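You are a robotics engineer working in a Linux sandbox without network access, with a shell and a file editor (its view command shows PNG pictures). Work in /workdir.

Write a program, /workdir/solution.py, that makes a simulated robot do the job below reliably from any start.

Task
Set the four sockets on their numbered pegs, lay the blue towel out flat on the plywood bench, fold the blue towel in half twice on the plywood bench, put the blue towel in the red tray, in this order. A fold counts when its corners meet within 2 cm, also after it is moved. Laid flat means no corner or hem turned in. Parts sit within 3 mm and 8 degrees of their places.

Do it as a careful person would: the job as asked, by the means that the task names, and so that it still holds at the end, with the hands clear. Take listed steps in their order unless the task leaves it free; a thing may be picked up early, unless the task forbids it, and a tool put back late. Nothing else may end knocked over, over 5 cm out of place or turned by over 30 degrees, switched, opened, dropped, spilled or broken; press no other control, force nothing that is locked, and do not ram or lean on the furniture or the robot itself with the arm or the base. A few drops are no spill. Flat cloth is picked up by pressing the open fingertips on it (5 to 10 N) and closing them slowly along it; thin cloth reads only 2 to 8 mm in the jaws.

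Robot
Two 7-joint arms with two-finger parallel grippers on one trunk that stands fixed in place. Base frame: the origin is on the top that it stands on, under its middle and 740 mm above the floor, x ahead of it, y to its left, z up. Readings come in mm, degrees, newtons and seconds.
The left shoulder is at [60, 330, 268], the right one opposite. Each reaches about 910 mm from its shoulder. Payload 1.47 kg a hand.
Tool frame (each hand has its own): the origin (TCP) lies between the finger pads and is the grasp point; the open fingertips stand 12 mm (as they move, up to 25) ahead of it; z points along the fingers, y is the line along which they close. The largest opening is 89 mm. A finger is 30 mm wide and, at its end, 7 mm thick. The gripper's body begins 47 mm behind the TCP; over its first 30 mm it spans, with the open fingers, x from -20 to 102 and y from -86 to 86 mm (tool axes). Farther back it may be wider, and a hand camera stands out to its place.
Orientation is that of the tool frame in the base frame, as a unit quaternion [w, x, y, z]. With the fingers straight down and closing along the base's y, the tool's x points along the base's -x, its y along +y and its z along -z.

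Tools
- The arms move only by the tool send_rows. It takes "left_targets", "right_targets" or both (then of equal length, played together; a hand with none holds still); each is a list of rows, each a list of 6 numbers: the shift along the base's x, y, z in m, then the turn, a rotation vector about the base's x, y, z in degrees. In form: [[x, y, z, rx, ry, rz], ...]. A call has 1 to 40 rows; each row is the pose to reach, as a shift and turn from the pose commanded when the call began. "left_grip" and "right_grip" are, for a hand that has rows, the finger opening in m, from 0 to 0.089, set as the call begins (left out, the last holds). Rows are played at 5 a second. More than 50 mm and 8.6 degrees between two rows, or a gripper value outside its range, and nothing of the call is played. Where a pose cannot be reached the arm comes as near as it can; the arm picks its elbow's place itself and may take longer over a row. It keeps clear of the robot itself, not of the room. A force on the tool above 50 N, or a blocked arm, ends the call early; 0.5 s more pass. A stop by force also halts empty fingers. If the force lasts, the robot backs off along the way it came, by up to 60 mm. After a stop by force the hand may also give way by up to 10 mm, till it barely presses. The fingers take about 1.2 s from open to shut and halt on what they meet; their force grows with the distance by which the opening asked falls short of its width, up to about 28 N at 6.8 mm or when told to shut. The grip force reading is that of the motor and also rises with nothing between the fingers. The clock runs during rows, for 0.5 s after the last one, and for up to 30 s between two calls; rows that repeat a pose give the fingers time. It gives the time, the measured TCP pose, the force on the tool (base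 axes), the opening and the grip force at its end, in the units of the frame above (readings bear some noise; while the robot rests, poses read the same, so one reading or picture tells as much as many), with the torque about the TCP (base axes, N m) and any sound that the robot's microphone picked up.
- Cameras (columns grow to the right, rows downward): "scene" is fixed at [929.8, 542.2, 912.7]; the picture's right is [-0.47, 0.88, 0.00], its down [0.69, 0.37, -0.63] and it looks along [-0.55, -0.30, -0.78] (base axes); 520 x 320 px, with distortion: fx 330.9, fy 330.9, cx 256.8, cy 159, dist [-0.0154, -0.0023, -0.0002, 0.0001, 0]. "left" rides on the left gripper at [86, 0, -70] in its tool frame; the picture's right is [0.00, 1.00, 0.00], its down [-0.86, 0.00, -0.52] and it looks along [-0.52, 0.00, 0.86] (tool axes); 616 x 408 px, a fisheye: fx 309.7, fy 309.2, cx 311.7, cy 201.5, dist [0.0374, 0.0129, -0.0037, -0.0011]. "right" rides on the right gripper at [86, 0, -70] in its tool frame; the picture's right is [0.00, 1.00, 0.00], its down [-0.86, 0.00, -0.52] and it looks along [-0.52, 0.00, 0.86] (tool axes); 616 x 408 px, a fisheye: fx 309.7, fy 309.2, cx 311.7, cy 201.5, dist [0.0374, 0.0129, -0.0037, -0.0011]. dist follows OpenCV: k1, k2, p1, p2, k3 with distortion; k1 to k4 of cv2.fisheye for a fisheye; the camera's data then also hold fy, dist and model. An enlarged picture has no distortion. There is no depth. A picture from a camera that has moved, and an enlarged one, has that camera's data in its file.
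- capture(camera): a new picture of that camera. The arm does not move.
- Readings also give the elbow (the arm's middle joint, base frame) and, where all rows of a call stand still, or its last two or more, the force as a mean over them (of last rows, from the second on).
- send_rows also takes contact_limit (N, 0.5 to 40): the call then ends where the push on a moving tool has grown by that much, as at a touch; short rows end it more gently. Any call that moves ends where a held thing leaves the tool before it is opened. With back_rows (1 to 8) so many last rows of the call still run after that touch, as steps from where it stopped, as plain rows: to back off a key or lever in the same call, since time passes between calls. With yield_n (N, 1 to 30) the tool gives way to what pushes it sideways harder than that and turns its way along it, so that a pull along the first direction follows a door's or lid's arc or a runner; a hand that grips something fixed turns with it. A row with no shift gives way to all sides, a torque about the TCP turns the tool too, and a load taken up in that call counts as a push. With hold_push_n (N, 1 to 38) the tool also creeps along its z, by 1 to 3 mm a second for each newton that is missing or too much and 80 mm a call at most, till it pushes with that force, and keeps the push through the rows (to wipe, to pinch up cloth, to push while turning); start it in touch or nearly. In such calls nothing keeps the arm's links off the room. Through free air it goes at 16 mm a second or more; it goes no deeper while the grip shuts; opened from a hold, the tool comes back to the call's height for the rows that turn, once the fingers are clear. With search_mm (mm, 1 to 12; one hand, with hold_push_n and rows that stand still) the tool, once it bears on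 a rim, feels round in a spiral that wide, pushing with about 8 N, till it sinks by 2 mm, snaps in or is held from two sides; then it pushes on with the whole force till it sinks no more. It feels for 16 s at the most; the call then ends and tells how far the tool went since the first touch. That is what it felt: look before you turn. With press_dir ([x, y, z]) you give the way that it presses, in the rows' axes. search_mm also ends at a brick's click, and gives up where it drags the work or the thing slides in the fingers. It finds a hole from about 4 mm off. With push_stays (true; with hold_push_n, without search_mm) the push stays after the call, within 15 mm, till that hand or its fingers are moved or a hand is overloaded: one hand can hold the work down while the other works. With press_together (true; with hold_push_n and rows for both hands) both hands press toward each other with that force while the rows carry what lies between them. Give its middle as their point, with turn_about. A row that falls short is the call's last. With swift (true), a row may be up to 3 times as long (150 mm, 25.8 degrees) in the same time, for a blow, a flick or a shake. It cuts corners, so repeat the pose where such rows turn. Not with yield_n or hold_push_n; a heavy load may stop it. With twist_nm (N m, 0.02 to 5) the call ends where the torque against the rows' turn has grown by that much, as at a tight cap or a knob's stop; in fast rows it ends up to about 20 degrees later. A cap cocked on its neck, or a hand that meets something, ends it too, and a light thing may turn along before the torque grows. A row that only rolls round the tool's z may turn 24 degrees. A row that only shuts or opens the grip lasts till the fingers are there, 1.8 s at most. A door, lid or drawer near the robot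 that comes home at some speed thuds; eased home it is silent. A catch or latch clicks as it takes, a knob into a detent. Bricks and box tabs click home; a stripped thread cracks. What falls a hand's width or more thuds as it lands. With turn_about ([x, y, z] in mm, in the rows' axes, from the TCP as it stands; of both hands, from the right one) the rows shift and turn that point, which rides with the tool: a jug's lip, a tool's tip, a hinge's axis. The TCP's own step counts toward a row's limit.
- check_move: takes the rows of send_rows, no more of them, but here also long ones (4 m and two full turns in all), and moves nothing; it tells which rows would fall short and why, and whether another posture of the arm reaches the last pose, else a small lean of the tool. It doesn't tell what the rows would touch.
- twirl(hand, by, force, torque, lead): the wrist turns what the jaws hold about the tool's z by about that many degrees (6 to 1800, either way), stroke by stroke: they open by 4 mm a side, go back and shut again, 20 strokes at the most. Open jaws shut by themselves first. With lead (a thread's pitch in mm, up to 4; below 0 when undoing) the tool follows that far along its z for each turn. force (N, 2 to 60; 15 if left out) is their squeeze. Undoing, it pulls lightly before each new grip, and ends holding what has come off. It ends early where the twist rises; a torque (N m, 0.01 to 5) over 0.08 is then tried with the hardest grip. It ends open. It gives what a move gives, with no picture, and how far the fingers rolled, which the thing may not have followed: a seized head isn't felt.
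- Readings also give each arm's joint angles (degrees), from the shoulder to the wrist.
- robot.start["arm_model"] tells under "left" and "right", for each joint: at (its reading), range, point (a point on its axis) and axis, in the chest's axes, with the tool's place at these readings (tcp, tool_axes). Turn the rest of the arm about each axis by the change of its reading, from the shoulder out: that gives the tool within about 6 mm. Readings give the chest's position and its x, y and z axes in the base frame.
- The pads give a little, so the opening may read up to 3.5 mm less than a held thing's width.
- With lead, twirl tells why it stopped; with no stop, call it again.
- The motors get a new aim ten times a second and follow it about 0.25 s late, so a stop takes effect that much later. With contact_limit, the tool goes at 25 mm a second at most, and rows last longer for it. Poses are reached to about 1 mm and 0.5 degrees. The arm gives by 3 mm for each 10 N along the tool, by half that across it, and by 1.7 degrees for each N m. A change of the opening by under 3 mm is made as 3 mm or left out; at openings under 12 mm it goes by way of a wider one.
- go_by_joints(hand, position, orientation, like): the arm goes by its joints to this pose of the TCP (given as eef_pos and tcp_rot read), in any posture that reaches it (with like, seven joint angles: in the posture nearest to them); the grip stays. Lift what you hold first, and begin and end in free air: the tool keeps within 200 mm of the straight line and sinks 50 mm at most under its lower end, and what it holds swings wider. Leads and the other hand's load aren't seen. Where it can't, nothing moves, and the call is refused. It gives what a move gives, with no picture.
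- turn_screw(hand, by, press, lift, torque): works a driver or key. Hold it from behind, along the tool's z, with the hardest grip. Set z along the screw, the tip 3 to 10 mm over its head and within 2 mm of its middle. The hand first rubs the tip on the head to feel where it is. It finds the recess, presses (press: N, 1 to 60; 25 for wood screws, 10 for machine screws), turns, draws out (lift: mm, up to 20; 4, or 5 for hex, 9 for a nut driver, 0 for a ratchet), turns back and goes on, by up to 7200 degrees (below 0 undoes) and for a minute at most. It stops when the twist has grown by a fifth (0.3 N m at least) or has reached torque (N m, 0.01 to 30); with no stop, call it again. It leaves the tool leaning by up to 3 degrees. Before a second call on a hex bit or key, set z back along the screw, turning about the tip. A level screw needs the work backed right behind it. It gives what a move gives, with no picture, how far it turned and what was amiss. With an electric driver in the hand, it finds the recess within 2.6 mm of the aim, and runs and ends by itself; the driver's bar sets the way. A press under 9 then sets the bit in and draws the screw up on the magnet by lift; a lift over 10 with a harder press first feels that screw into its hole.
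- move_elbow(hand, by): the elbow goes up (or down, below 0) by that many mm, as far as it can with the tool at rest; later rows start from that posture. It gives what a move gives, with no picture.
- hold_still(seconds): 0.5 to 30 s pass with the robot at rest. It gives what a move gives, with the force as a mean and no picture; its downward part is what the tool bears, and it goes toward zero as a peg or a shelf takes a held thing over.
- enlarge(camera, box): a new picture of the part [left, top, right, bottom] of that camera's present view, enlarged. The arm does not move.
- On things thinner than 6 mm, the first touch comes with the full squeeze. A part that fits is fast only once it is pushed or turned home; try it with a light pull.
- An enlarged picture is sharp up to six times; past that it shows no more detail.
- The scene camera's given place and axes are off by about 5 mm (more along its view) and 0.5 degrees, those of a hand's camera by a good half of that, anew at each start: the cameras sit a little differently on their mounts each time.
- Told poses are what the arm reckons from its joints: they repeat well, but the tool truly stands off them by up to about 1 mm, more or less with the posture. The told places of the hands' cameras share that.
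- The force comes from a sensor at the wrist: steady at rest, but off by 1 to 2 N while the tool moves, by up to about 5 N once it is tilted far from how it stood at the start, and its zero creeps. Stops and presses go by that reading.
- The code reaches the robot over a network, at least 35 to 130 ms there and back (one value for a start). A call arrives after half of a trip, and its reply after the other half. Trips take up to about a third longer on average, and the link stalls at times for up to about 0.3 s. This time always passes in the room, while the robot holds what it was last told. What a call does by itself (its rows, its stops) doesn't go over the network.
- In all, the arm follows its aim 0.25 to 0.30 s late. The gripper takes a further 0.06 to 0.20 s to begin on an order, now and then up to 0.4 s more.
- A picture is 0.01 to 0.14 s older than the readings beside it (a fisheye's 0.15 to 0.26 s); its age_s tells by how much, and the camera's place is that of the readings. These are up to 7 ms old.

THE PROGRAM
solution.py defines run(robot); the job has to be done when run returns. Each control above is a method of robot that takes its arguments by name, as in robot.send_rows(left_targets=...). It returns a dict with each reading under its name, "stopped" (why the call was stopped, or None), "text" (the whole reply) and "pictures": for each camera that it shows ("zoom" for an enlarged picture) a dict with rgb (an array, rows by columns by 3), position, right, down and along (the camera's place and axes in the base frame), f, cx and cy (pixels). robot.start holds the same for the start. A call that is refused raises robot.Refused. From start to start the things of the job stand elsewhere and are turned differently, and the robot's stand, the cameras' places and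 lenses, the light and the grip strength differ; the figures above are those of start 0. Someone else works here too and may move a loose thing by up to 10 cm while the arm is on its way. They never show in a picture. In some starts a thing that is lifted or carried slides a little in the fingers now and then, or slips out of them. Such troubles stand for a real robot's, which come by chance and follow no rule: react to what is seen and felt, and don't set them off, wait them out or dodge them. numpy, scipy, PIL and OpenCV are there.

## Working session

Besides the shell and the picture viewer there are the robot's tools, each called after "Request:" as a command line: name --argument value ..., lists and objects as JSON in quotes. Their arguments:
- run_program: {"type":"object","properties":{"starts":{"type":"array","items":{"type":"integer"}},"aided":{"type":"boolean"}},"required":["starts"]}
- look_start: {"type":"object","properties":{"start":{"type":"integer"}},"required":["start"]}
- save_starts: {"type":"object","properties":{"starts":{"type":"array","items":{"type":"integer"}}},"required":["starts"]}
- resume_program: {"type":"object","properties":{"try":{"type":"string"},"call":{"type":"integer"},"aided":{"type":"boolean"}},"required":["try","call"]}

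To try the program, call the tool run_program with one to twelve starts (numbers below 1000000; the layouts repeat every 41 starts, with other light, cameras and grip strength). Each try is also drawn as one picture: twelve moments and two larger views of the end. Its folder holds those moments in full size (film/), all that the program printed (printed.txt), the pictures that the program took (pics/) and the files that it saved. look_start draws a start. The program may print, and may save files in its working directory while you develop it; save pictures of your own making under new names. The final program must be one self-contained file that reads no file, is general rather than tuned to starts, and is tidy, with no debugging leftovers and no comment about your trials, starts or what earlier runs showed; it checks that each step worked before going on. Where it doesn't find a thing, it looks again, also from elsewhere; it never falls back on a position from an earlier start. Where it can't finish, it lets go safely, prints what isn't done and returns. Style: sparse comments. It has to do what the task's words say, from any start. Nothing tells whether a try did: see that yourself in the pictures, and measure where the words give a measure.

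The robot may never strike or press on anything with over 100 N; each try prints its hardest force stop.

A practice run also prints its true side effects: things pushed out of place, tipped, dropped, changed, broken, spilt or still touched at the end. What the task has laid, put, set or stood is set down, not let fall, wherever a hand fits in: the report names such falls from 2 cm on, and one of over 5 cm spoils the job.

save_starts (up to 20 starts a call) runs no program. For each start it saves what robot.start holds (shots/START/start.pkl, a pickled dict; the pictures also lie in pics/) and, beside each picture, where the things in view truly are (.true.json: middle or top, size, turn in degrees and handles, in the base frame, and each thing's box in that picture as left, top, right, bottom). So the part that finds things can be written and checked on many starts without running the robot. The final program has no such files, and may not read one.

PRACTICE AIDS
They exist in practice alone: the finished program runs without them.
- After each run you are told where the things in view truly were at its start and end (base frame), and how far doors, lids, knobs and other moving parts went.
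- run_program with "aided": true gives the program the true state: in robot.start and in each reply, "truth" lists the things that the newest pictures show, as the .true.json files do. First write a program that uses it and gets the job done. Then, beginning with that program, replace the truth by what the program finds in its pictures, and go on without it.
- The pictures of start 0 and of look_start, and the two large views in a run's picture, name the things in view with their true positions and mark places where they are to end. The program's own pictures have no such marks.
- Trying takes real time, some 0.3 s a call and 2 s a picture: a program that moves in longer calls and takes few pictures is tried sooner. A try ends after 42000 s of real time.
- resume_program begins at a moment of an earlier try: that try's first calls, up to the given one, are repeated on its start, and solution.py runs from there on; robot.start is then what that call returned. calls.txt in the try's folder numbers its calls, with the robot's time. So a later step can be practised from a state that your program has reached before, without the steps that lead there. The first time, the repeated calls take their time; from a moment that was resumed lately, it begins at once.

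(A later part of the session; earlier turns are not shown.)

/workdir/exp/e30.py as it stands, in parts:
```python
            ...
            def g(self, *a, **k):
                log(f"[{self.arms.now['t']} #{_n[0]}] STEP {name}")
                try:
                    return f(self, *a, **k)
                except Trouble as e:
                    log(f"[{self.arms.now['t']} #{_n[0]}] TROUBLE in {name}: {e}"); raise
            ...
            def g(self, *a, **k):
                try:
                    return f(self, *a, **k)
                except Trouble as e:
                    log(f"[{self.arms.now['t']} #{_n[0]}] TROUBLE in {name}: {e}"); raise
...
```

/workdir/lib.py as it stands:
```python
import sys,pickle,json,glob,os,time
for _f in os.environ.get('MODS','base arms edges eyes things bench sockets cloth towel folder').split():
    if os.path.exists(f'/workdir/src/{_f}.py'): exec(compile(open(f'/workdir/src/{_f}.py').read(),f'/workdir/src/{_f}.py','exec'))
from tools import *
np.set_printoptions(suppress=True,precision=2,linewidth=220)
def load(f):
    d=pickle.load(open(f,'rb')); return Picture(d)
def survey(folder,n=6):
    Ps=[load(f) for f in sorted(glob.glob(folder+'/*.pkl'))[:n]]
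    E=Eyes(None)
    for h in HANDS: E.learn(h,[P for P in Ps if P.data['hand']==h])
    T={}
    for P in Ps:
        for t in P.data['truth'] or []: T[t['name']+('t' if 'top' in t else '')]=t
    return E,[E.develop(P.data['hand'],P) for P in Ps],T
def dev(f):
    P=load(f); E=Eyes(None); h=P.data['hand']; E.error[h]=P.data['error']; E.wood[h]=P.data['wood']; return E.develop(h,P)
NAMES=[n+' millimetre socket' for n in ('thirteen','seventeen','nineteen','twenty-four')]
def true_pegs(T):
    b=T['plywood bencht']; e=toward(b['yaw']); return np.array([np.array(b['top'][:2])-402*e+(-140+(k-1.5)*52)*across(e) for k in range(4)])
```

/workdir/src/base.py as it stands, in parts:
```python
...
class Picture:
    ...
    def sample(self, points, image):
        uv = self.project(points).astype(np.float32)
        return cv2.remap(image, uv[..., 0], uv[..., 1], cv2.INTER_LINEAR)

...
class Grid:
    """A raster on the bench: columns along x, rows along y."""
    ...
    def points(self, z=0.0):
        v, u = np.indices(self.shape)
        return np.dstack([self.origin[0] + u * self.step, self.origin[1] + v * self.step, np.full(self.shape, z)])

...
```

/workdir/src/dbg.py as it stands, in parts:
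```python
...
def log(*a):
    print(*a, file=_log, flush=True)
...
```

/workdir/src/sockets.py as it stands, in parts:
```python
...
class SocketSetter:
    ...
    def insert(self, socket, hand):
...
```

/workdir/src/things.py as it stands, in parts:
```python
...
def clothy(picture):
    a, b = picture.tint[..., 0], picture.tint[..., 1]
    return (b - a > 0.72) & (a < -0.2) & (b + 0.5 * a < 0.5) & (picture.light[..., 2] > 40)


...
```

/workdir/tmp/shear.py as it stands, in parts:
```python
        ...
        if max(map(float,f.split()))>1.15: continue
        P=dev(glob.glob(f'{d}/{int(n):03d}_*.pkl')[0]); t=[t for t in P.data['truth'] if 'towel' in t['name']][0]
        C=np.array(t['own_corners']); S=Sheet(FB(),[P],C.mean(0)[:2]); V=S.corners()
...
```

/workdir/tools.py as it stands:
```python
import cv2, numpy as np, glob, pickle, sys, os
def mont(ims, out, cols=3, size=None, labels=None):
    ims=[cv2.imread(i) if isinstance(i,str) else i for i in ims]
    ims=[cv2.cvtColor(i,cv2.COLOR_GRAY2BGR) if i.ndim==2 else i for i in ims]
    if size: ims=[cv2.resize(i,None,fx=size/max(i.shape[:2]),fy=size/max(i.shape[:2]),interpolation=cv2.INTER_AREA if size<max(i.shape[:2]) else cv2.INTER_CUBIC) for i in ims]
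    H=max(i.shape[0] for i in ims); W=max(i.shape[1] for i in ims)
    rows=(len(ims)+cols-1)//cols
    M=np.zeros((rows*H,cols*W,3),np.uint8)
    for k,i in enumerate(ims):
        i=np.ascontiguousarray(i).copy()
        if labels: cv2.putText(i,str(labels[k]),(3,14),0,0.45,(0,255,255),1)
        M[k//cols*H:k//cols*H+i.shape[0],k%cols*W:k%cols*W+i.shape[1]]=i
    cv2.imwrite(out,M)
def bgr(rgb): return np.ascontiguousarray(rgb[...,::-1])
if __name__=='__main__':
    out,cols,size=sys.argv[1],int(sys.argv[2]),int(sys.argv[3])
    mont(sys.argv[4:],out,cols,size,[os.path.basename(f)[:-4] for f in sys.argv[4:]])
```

View /workdir/tmp/m.png

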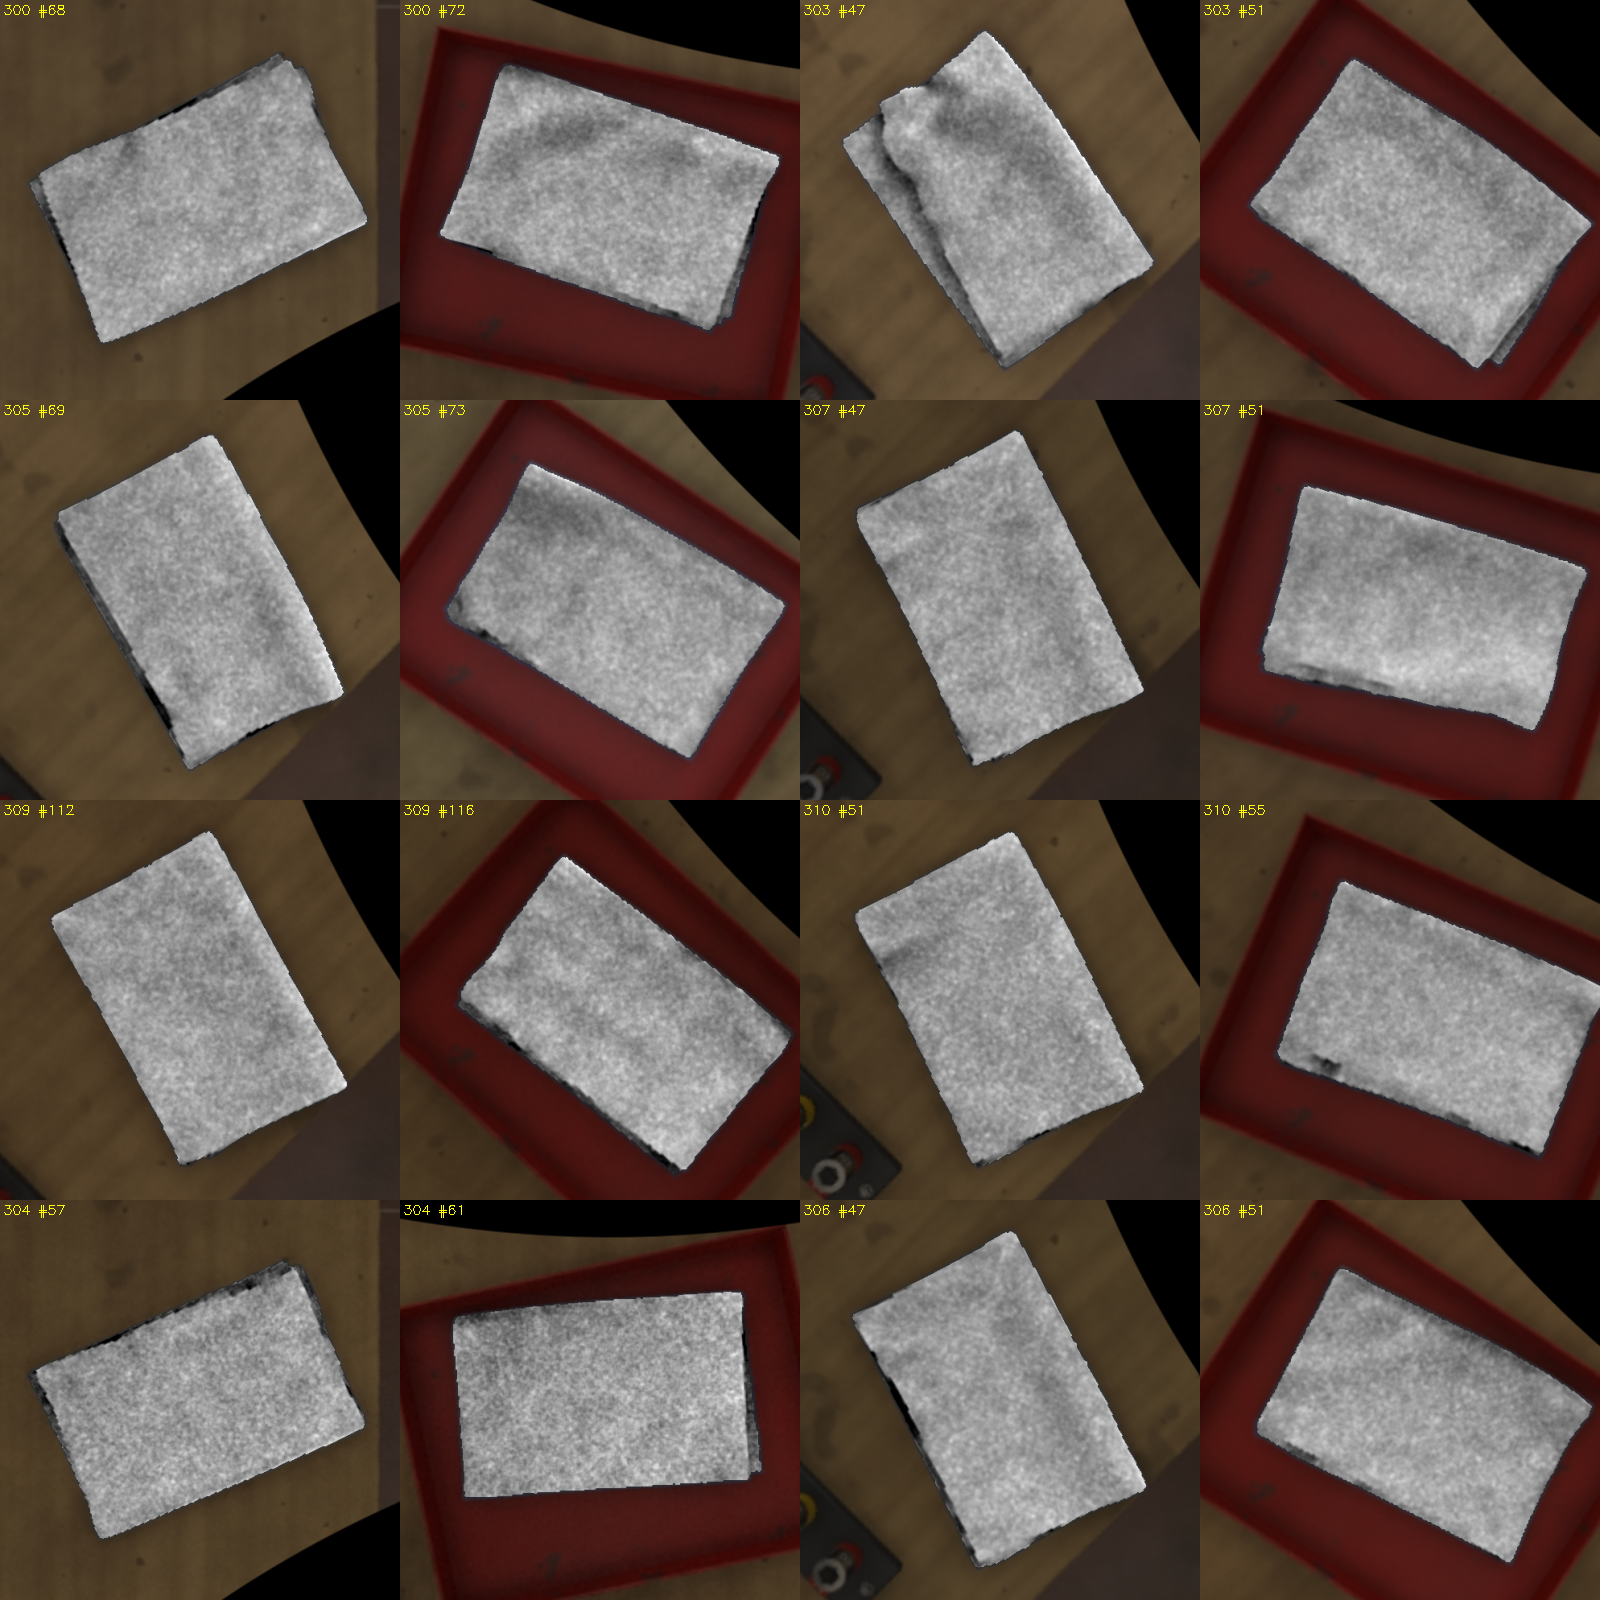

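```bash
cd /workdir && for d in runs/135_*; do echo $d $(grep -E "STEP (smooth|fold|flatten|spread|gather)|BIAS" $d/log.txt | sed -e 's/.*STEP //' -e 's/ *BIAS //' -e 's/\.0 /:/' | tr '\n' ' ' | cut -c1-600); done; grep -h "Over(" runs/135_*/log.txt | cut -c1-140; grep -B2 -A1 "HALT.*out of reach" runs/135_start30[018]/log.txt | cut -c14-250 | head -90
```

```text
runs/135_start300 0 108 gather gather gather 1:-4 gather -1:-48 spread -1:2 smooth -1:28 fold -1:-1 -1:10
runs/135_start301 0 109 gather gather gather 1:-8 gather 1:48 spread 1:37 spread 1:34 spread 1:29 flatten 1:22 gather -1:-29 flatten -1:-23 spread -1:-19 flatten -1:-19 spread -1:-7 spread -1:3 gather
runs/135_start302 0 -123 gather -1:-66 spread -1:1 flatten -1:-3 spread -1:-3 smooth -1:25 fold -1:3 -1:0
runs/135_start303 0 -126 gather -1:-19 smooth -1:16 fold -1:-3 -1:6
runs/135_start304 0 -98 gather 1:31 flatten 1:32 flatten 1:11 smooth 1:-17 fold 1:-2 1:1
runs/135_start305 0 91 gather -1:-17 spread -1:9 flatten -1:5 spread -1:-15 smooth -1:18 fold -1:1 -1:3
runs/135_start306 0 115 gather 1:24 smooth 1:-22 fold 1:2 1:-4
runs/135_start307 0 111 gather 1:17 smooth 1:-30 fold 1:2 1:3
runs/135_start308 0 -91 gather -1:-59 spread -1:-55 gather gather 1:30 flatten 1:13 spread gather
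runs/135_start309 0 103 gather -1:-29 spread -1:-23 flatten -1:-19 spread -1:-3 spread -1:-2 flatten -1:0 smooth -1:20 fold -1:-12 gather -1:-35 flatten -1:-33 spread -1:-10 spread -1:5 spread -1:-18 smooth -1:15 fold -1:3 -1:-1
runs/135_start310 0 102 gather 1:22 smooth 1:-32 smooth 1:-33 fold 1:1 1:-3
runs/135_start325 0 112 gather 1:17 spread 1:15 spread 1:3 spread gather 1:-5 fold
[781.0 #66 cpu0.5] lay  -> Over(right skew -25 edge [503. -38.] near [548. -38.] far [423. 226.])
[551.4 #60 cpu0.3] lay  -> Over(left skew 20 edge [530. -42.] near [561. -73.] far [ 296. -197.])
[369.7 #45 cpu0.4] lay  -> Over(left skew 20 edge [559.  -9.] near [591. -40.] far [ 326. -164.])
[448.7 #55 cpu0.4] lay  -> Over(right skew -25 edge [502. -38.] near [547. -38.] far [424. 227.])
[649.8 #67 cpu0.5] lay  -> Over(left skew 20 edge [562.  -5.] near [594. -36.] far [ 329. -160.])
[387.7 #45 cpu0.5] lay  -> Over(left skew 20 edge [524. -44.] near [555. -75.] far [ 290. -198.])
[370.8 #45 cpu0.6] lay  -> Over(left skew 20 edge [540. -31.] near [571. -63.] far [ 307. -186.])
[669.4 #62 cpu0.3] lay  -> Over(left skew 20 edge [561.  -8.] near [592. -39.] far [ 327. -163.])
[1347.8 #110 cpu0.5] lay  -> Over(left skew 20 edge [561.  -8.] near [588. -44.] far [ 330. -164.])
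[399.6 #49 cpu0.5] lay  -> Over(left skew 20 edge [523. -43.] near [555. -75.] far [ 290. -198.])
t300/log.txt-[335.4 #40] STEP gather
t300/log.txt-[335.4 #40] STEP catch
t300/log.txt:   HALT right hand out of reach, approached as far as the arm can   r t 341.6 [ 138.6 -178.2  168.2] [-110.   -4.   -8.] F [ 0.  -0.3 -0.3] w 1.7 28.1 q [-113   56  175  167   -3   78  176] ez 474.9
t300/log.txt-[341.6 #40] TROUBLE in catch: a move was cut short: right hand out of reach, approached as far as the arm can

t300/log.txt-[389.6 #43] STEP take_peak
t300/log.txt-    {'right': 30}  r t 391.1 [ 136.  -172.2   32.9] [-110.   -4.   -8.] F [ 0.4  0.1 -0.3] w 29.7 0.0 q [-113   29  175  180   -3   38  176] ez 550.1
t300/log.txt:   HALT right hand out of reach, approached as far as the arm can   r t 393.2 [ 138.  -172.5   89.4] [-110.   -5.   -8.] F [ 0.  -0.4  0. ] w 29.7 0.1 q [-112   45  174  176   -4   58  176] ez 512.1
t300/log.txt-[399.3 #43 cpu0.0] unwind (right, [ 200. -620.  300.  -60.    0.    0.], (-64, -32, 0, 134, 0, 78, 0)) -> None

t300/log.txt-   impossible {'left': '[464.3 391.2  31.   80.    0.    0. ]', 'right': '[ 375.7 -111.2   31.  -100.     0.     0. ]'} row 3: the arm would meet the robot's body; short by 7.0 mm and 0.0 de
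t300/log.txt-   impossible {'left': '[375.7 251.2  31.  100.    0.    0. ]', 'right': '[ 464.3 -251.2   31.   -80.     0.     0. ]'} row 4: joint 3, 7 at its end (1 is at the shoulder); short by 44.0 mm 
t300/log.txt:   HALT right hand out of reach, approached as far as the arm can   l t 455.0 [305.7 300.9  30.3] [70.  0. -0.] F [0.1 1.  6.6] w 2.0 28.5 q [-138   20  134  172  -34   26   99] ez 555.1
t300/log.txt:   HALT right hand out of reach, approached as far as the arm can   r t 455.0 [ 141.  -177.2   46.7] [-110.   -5.   -9.] F [ 0.7  0.  -0.2] w 1.7 28.1 q [ 37 -36  35 177  28  49 153] ez 529.0
t300/log.txt-[455.0 #47] TROUBLE in gather: a move was cut short: right hand out of reach, approached as far as the arm can

t301/log.txt-[287.6 #36 cpu0.6] lay  -> Land([440. 220.] 130 n [0.8 0.6])
t301/log.txt-[287.6 #36] STEP unpinch
t301/log.txt:   HALT right hand out of reach, approached as far as the arm can   l t 288.9 [320.7 355.2  29.1] [-2. -0.  0.] F [0.2 0.  0.4] w 2.5 28.1 q [-13 -13  10 171   5  22 -10] ez 564.8
t301/log.txt:   HALT right hand out of reach, approached as far as the arm can   r t 288.9 [557.1  73.7  36.4] [-36.   0.  -0.] F [ 0.3 -0.4  0.3] w 1.6 27.8 q [175 -90 -88  77 -90  92 108] ez 272.1
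t301/log.txt-LOW ELBOW right [356.1, -300.9, 272.1] [175.4 -89.5 -88.2  77.  -90.1  91.9 108.4]

t301/log.txt-[291.8 #36] STEP gather
t301/log.txt-[291.8 #36] STEP catch
t301/log.txt:   HALT right hand out of reach, approached as far as the arm can   r t 295.5 [558.8  72.5  71.4] [-36.  -0.   0.] F [ 0.2 -0.4  0.5] w 1.6 27.9 q [176 -82 -92  76 -82  90 108] ez 307.1
t301/log.txt-LOW ELBOW right [353.9, -300.9, 307.1] [175.5 -81.9 -92.1  76.2 -81.6  89.8 108.1]

t301/log.txt-[295.5 #36] STEP gather
t301/log.txt-[295.5 #36] STEP catch
t301/log.txt:   HALT right hand out of reach, approached as far as the arm can   r t 296.5 [559.3  70.3  93.3] [-36.  -0.   0.] F [-0.3 -0.2  0.5] w 1.6 27.9 q [175 -78 -93  76 -78  90 107] ez 323.9
t301/log.txt-LOW ELBOW right [351.0, -301.0, 323.9] [175.4 -78.5 -93.   75.8 -78.   89.8 107.4]
t301/log.txt-[296.5 #36] TROUBLE in catch: a move was cut short: right hand out of reach, approached as far as the arm can
t301/log.txt-[296.5 #36] TROUBLE in gather: a move was cut short: right hand out of reach, approached as far as the arm can
t301/log.txt:   HALT right hand out of reach, approached as far as the arm can   r t 300.1 [315.4 159.8 522.7] [53. 10. 21.] F [-0.2 -0.2 -0.2] w 1.6 28.2 q [176 -20 -91  70 -26  86  24] ez 543.0
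t301/log.txt-    {'right': 30}  r t 301.5 [315.7 159.8 522.3] [53. 10. 21.] F [-0.2 -0.1  0.4] w 29.4 0.1 q [176 -20 -91  70 -27  86  24] ez 542.8
t301/log.txt:   HALT right hand out of reach, approached as far as the arm can   r t 302.6 [316.2 158.8 526.5] [53. 10. 21.] F [-0.4 -0.1  0.6] w 29.4 0.0 q [176 -20 -92  69 -27  86  24] ez 542.8
t301/log.txt-[308.1 #36 cpu0.0] unwind (right, [ 200. -620.  300.  -60.    0.    0.], (-64, -32, 0, 134, 0, 78, 0)) -> None

t308/log.txt-[446.0 #51] STEP take_peak
t308/log.txt-    {'right': 30}  r t 447.5 [ 133.9 -177.7   32.5] [-110.   -4.   -8.] F [-0.4  0.2  0.2] w 29.6 0.1 q [-113   31  175  181   -3   39  175] ez 547.0
t308/log.txt:   HALT right hand out of reach, approached as far as the arm can   r t 448.6 [ 135.1 -178.3   56.7] [-110.   -4.   -8.] F [ 0.   0.1 -0.3] w 29.6 0.2 q [-113   39  175  180   -4   48  176] ez 528.8
t308/log.txt:   HALT right hand out of reach, approached as far as the arm can   r t 450.1 [ 136.7 -179.2  179.1] [-109.   -5.   -8.] F [-0.2  0.4 -0.1] w 29.6 0.1 q [-112   57  175  166   -3   80  175] ez 473.0
t308/log.txt-[456.5 #51 cpu0.0] unwind (right, [ 200. -620.  300.  -60.    0.    0.], (-64, -32, 0, 134, 0, 78, 0)) -> None

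t308/log.txt-    {'left': 0}  l t 779.8 [351.1   7.5 357.6] [  20. -101.  -37.] F [ 0.1 -0.1  0.7] w 2.4 8.8 q [-26  61  68  96  42 108  72] ez 394.0
t308/log.txt-[786.0 #75 cpu0.0] level  -> 504.27
t308/log.txt:   HALT right hand out of reach, approached as far as the arm can   l t 801.3 [306.6 296.9  31. ] [70.  0. -0.] F [0.  0.  1.1] w 2.4 9.0 q [-135   21  132  172  -35   27  101] ez 553.9
t308/log.txt:   HALT right hand out of reach, approached as far as the arm can   r t 801.3 [ 139.4 -172.6   39.7] [-110.   -5.   -9.] F [ 0.6  0.5 -0.4] w 1.9 22.9 q [ 40 -33  33 178  26  44 156] ez 538.0
t308/log.txt-[801.3 #75] TROUBLE in gather: a move was cut short: right hand out of reach, approached as far as the arm can
```

```bash
cd /workdir && cat tmp/tk.py; timeout 500 python3 tmp/tk.py 132 133 134 | cut -c1-420
```

```text
import sys,re,glob,ast
sys.path.insert(0,'/workdir')
import numpy as np
for b in sys.argv[1:]:
  for d in sorted(glob.glob(f'/workdir/runs/{b}_start*')):
    L=open(d+'/log.txt').read().split('\n'); out=[]; land=''
    for i,l in enumerate(L):
        m=re.search(r'STEP (gather|spread|flatten|smooth|fold)\b',l)
        if m: out.append(m.group(1)[:2].upper())
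        m=re.search(r'Land\(\[(.*?)\] (\d+) n \[(.*?)\]',l)
        if m: n=np.array([float(x) for x in m.group(3).split()]); land=m.group(2)
        m=re.search(r'#(\d+)\] LOOK Sheet\(area ([\d.]+).*faults \[(.*)\]',l)
        if m and float(m.group(2))>70:
            T=np.array(ast.literal_eval(re.search(r'T (\[\[.*?\]\])',L[i+1]).group(1)),float)
            s=''
            for k in range(4):
                lo=450-np.linalg.norm((T[k]-T[k^1])[:2]); sh=294-np.linalg.norm((T[k]-T[3-k])[:2])
                if lo+sh>22 and min(lo,sh)>6: s+=f' c{k}{"L" if (T[k]-T.mean(0))[:2]@n>0 else "t"}({lo:.0f},{sh:.0f},z{T[k,2]:.0f})'
            out.append(f'#{m.group(1)}@{np.degrees(np.arctan2(n[1],n[0])):.0f}f{max(map(float,m.group(3).split())):.1f}{s}')
    if any('(' in o for o in out): print(d.split('/')[-1].replace('start',''),' '.join(out))
132_119 GA #44@37f1.9 c0L(7,37,z1) c3t(10,37,z1) SP #47@-37f1.9 FL #49@-37f0.6 SM #50@-37f0.5 FO GA GA
132_121 GA #50@-37f4.4 c3t(11,67,z1) SP #53@-37f3.1 SP #56@143f0.6 FO
132_123 GA GA #66@-37f5.6 c1t(28,63,z1) SP #69@-37f2.9 c1t(14,44,z20) SP #72@-37f6.3 c1t(11,87,z20) GA
132_124 GA #42@-37f2.9 c2L(6,35,z1) FL #44@-37f0.8 SM #45@-37f1.7 c0t(18,14,z1) FL #47@-37f2.3 c0t(12,24,z1) c3L(8,24,z-30) SP #51@-37f1.5 FL #53@-37f2.3 FL #55@-37f2.3 SP #58@143f0.8 FO
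132_126 GA #43@37f1.3 FL #45@37f1.4 SP #48@-37f1.2 c0L(8,16,z1) FL #50@-37f0.9 SM #51@-37f1.1 c2t(13,11,z4) c3t(13,9,z1) FO GA #68@37f6.4 c0t(10,154,z11) c1t(10,21,z8) c2L(31,21,z1) c3L(31,154,z1) GA GA
132_127 GA #53@-37f5.8 c0L(8,130,z15) c3t(13,130,z13) GA
132_128 GA #40@-37f1.9 c2L(14,11,z1) c3L(14,25,z1) FL #42@-37f1.8 c3L(11,24,z-2) SP #45@143f0.8 FO
133_130 GA #52@-37f3.9 c1t(21,66,z1) SP #55@-37f1.6 c1t(12,24,z1) SP #58@-37f2.3 FL #60@-37f1.4 SP #63@143f0.5 FO
133_131 GA #43@37f3.5 c3L(9,46,z1) SP #46@-37f2.3 FL #48@-37f1.2 SP #51@143f0.8 SM #52@143f0.6 FO
133_134 GA #41@37f4.1 c3t(19,55,z1) SP #44@-37f2.4 c3t(12,34,z1) SP #47@-37f2.5 c3t(11,44,z1) SP #50@-37f2.8 c2t(11,35,z2) c3t(11,32,z1) FL #52@-37f2.6 c2t(8,33,z2) c3t(8,28,z1) GA
133_136 GA GA GA #74@180f8.0 c2L(14,147,z24) c3L(14,13,z3) SP GA
133_139 GA #45@-37f1.1 c1t(17,21,z14) c2L(17,21,z27) SP #48@-37f1.6 c1t(12,18,z14) c2L(15,18,z2) FL #50@-37f1.3 c1t(13,9,z14) SP GA #72@37f0.8 FO
133_140 GA #48@180f8.3 c0L(37,142,z28) c1L(37,38,z1) SP #51@-0f1.8 c1t(26,31,z1) SP #54@-0f1.6 c1t(22,25,z1) SP #57@-0f1.5 c1t(22,26,z1) GA
134_205 GA #37@-37f6.3 c2L(15,135,z3) c3L(15,19,z2) SP #40@143f0.6 SM #43@143f0.6 FO
134_210 GA #67@37f2.1 c3t(12,26,z1) SP #70@-37f1.2 c3t(10,18,z1) SP #73@-37f2.6 c0L(9,49,z1) c3t(8,49,z1) FL
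134_211 GA GA GA #86@180f2.1 c0L(10,15,z1) c1L(10,27,z1) FL #88@180f1.2 c0L(10,15,z1) c1L(10,17,z1) SM #91@180f0.6 FO
134_212 GA #57@-37f1.4 c3L(8,19,z1) FL #59@-37f0.6 SM #62@-37f0.6 FO GA GA
134_213 GA #43@37f6.6 c0L(8,152,z1) c3t(29,152,z9) GA #56@37f5.2 c3L(29,110,z10) SP #59@143f1.3 FL #61@143f1.3 SP #64@143f1.1 SM #67@143f1.0 FO
134_214 GA #41@37f2.4 c0L(7,43,z3) c3t(10,43,z1) SP #44@-37f2.4 FL #46@-37f1.4 c3t(13,14,z1) SP #49@-37f4.0 c3t(6,52,z1) SP #52@143f2.6 c2L(16,15,z2) c3L(16,52,z5) FL #54@143f2.5 c2L(14,10,z3) c3L(14,48,z5) FL #56@143f2.5 c2L(12,13,z3) c3L(12,48,z5) GA
134_218 GA #43@180f2.0 c2L(8,27,z1) FL #45@180f0.9 SM #48@180f0.6 SM #51@180f0.6 FO
134_235 GA #47@180f2.6 c0L(12,34,z12) FL #49@180f1.0 SM #52@180f1.1 SM #55@180f0.6 FO
```

```bash
cd /workdir && H=300 python3 looks.py 4 135_301:57,60,68,92,94,97,99,102 135_309:44,47,55,57,94,96,105,108
```

```text
(no output)
```

View /workdir/tmp/m.png

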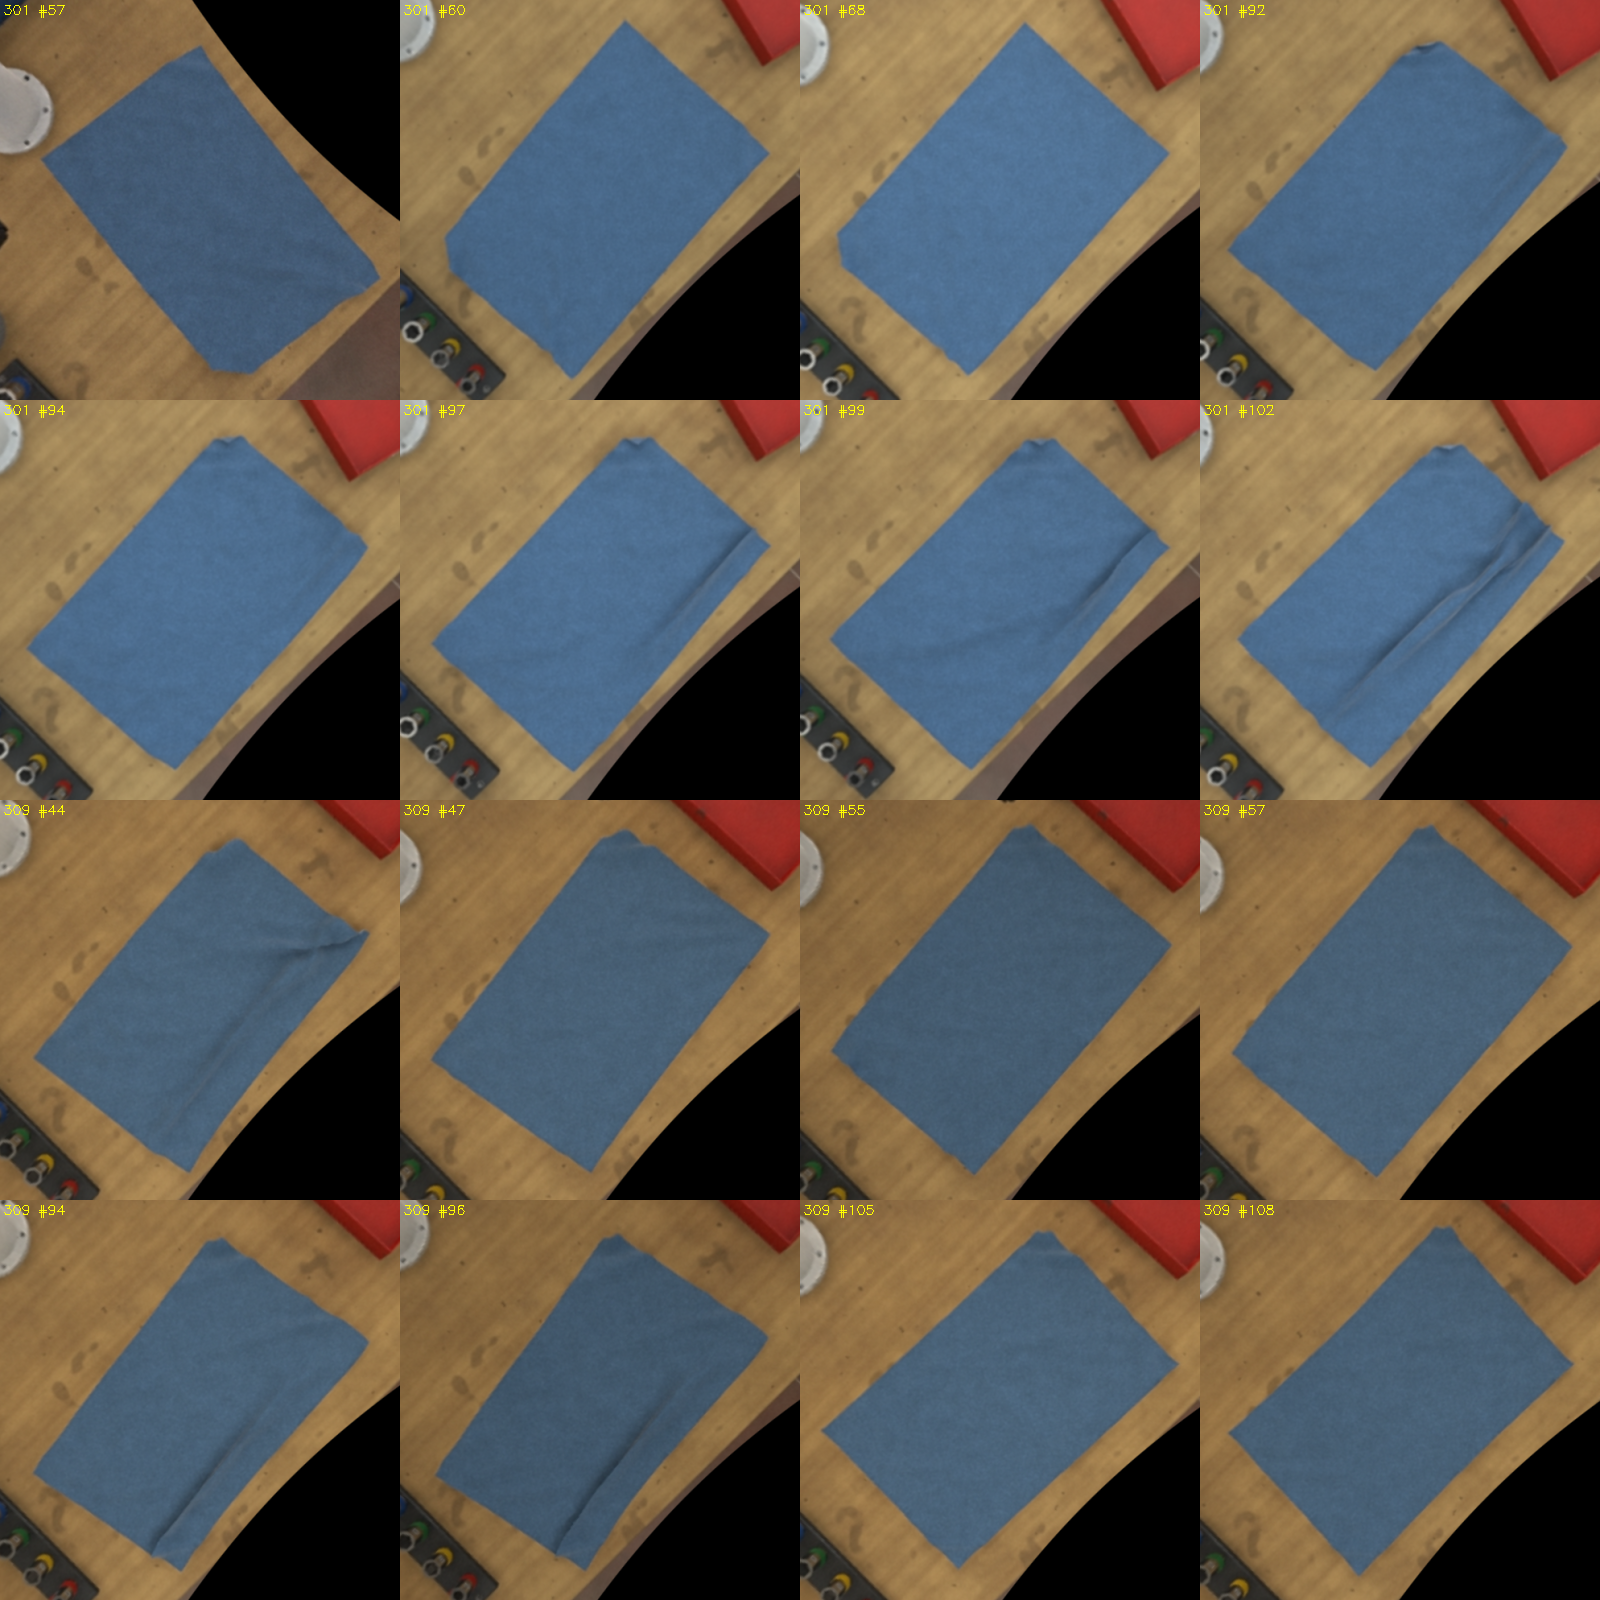

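```bash
cd /workdir && a=""; for r in 132_123 133_130 133_134 133_139 134_210 134_214 135_301 135_309; do n=$(awk '/STEP unpinch/{c++; if (c>=('$([ $r = 135_301 ] && echo 2 || echo 1)')) exit} /\] peek/{gsub("#","",$2); printf "%s,",$2}' runs/${r/_/_start}/log.txt); a="$a $r:${n%,}"; done; echo $a; H=260 python3 looks.py 6 $a
```

```text
132_123:40,44,51 133_130:36,43,50 133_134:35,39 133_139:43 134_210:45,49,53,57,61,65 134_214:35,39 135_301:35,48,55 135_309:38,42
```

View /workdir/tmp/m.png

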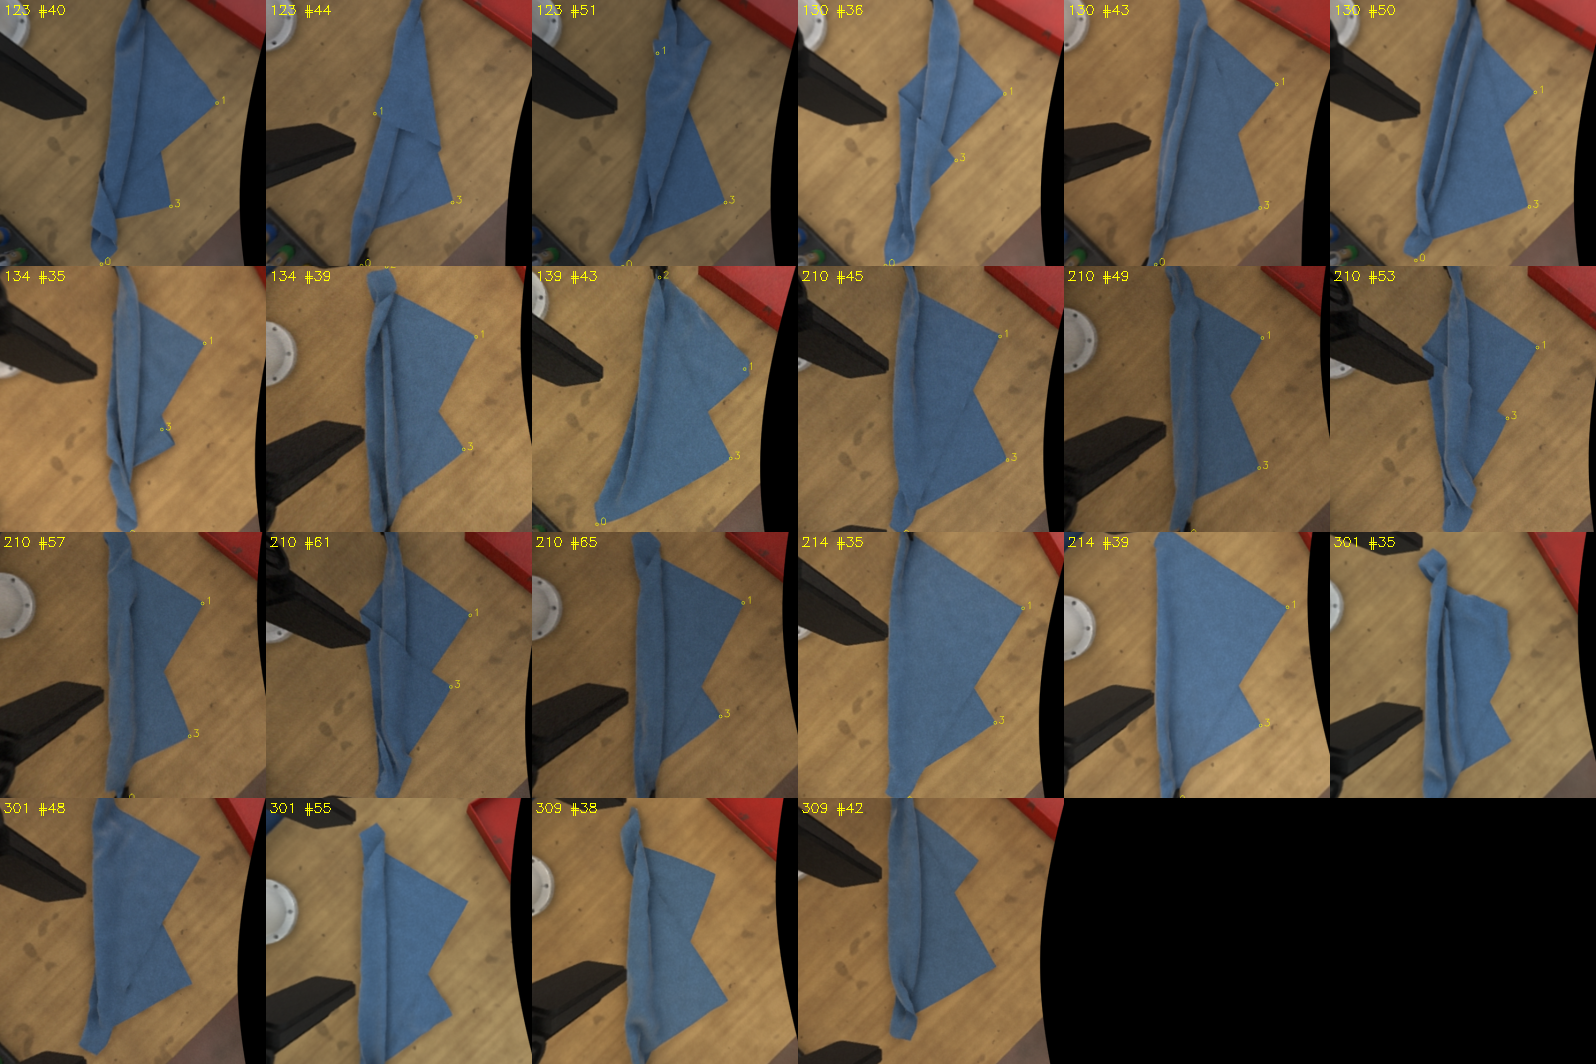

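```bash
cd /workdir && cat > tmp/cl.py <<'E'
import sys; sys.path.insert(0,'/workdir')
from lib import *
ims=[];lab=[]
for d in sys.argv[2:]:
    d,_,sel=d.partition(':'); d='runs/'+d.replace('_','_start')
    for n in sel.split(','):
        P=dev(glob.glob(f'{d}/{int(n):03d}_*.pkl')[0]); G=Grid(P.data['aim'][:2],70,0.3); im=bgr(P.sample(G.points(2),P.rgb)).astype(np.float32)
        m=P.sample(G.points(2),clothy(P).astype(np.uint8))>0; g=im.sum(2); g/=np.median(g[m]); im/=2; im[m]=np.clip((g[m]-0.6)/0.7*255,0,255)[:,None]
        ims.append(np.ascontiguousarray(im[::-1]).astype(np.uint8)); lab.append(d[-3:]+' #'+n)
cols=int(sys.argv[1]); mont(ims,'tmp/m.png',cols,min(400,1600//cols),lab)
E
python3 tmp/cl.py 4 135_301:67,93,98 135_309:48,56,58,59,106,107 133_139:49 134_214:50,51; ls runs/134_start214/pics | sed -n 38,50p | tr '\n' ' '; grep -n -E "enlarge" runs/134_start214/calls.txt | tail -8
```

```text
094_zoom.png 098_zoom.json 098_zoom.png 108_zoom.json 108_zoom.png 115_zoom.json 115_zoom.png 118_left.json 118_left.png 119_right.json 119_right.png 123_left.json 123_left.png 80:80 121.1 s enlarge
88:88 132.0 s enlarge
94:94 138.8 s enlarge
217:217 353.1 s enlarge
256:256 413.6 s enlarge
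315:315 507.9 s enlarge
354:354 569.2 s enlarge
581:581 939.1 s enlarge
```

View /workdir/tmp/m.png

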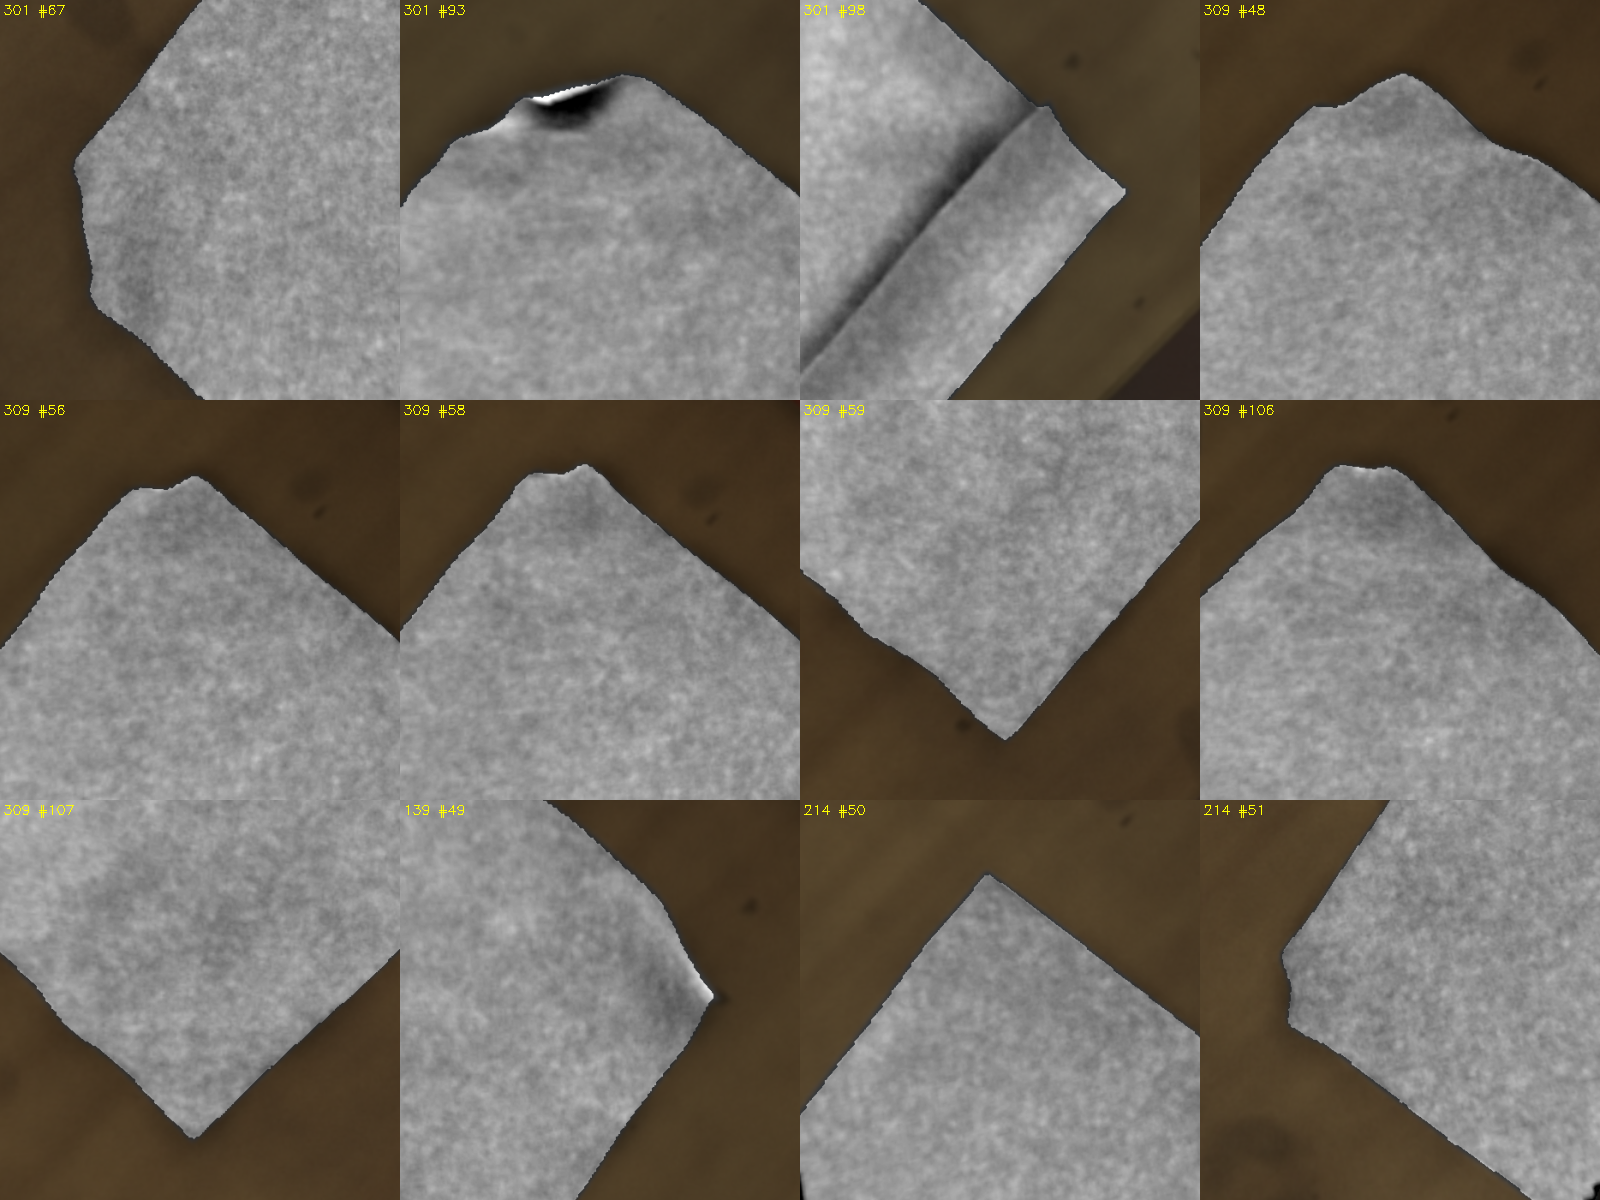

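```bash
cd /workdir && cat > tmp/hs.py <<'E'
import sys,re; sys.path.insert(0,'/workdir')
from lib import *
ims=[];lab=[]
for d in sys.argv[2:]:
    d,_,sel=d.partition(':'); d='runs/'+d.replace('_','_start')
    ts=[float(t) for t in re.findall(r'\[([\d.]+) #\d+ cpu[\d.]+\] hoist',open(d+'/log.txt').read())]
    calls=[(int(a),float(b)) for a,b in re.findall(r'(\d+) ([\d.]+) s enlarge',open(d+'/calls.txt').read())]
    for k in sel.split(','):
        n=min(calls,key=lambda c:abs(c[1]-ts[int(k)]))[0]; im=cv2.imread(f'{d}/pics/{n:03d}_zoom.png'); ims.append(im); lab.append(d[-3:]+' '+k)
cols=int(sys.argv[1]); mont(ims,'tmp/m.png',cols,1600//cols,lab)
E
python3 tmp/hs.py 3 134_210:0,1 134_214:0,1 133_130:0 133_134:0 134_205:0 134_206:0 134_209:0
```

```text
[ WARN:0@0.408] global loadsave.cpp:275 findDecoder imread_('runs/134_start210/pics/388_zoom.png'): can't open/read file: check file path/integrity
[ WARN:0@0.408] global loadsave.cpp:275 findDecoder imread_('runs/134_start210/pics/422_zoom.png'): can't open/read file: check file path/integrity
[ WARN:0@0.409] global loadsave.cpp:275 findDecoder imread_('runs/134_start214/pics/217_zoom.png'): can't open/read file: check file path/integrity
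[ WARN:0@0.409] global loadsave.cpp:275 findDecoder imread_('runs/134_start214/pics/256_zoom.png'): can't open/read file: check file path/integrity
[ WARN:0@0.410] global loadsave.cpp:275 findDecoder imread_('runs/133_start130/pics/285_zoom.png'): can't open/read file: check file path/integrity
[ WARN:0@0.411] global loadsave.cpp:275 findDecoder imread_('runs/133_start134/pics/213_zoom.png'): can't open/read file: check file path/integrity
[ WARN:0@0.412] global loadsave.cpp:275 findDecoder imread_('runs/134_start205/pics/187_zoom.png'): can't open/read file: check file path/integrity
[ WARN:0@0.414] global loadsave.cpp:275 findDecoder imread_('runs/134_start206/pics/242_zoom.png'): can't open/read file: check file path/integrity
[ WARN:0@0.415] global loadsave.cpp:275 findDecoder imread_('runs/134_start209/pics/250_zoom.png'): can't open/read file: check file path/integrity
Traceback (most recent call last):
  File "/workdir/tmp/hs.py", line 10, in <module>
    cols=int(sys.argv[1]); mont(ims,'tmp/m.png',cols,1600//cols,lab)
                           ~~~~^^^^^^^^^^^^^^^^^^^^^^^^^^^^^^^^^^^^^
  File "/workdir/tools.py", line 4, in mont
    ims=[cv2.cvtColor(i,cv2.COLOR_GRAY2BGR) if i.ndim==2 else i for i in ims]
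                                               ^^^^^^
AttributeError: 'NoneType' object has no attribute 'ndim'
```

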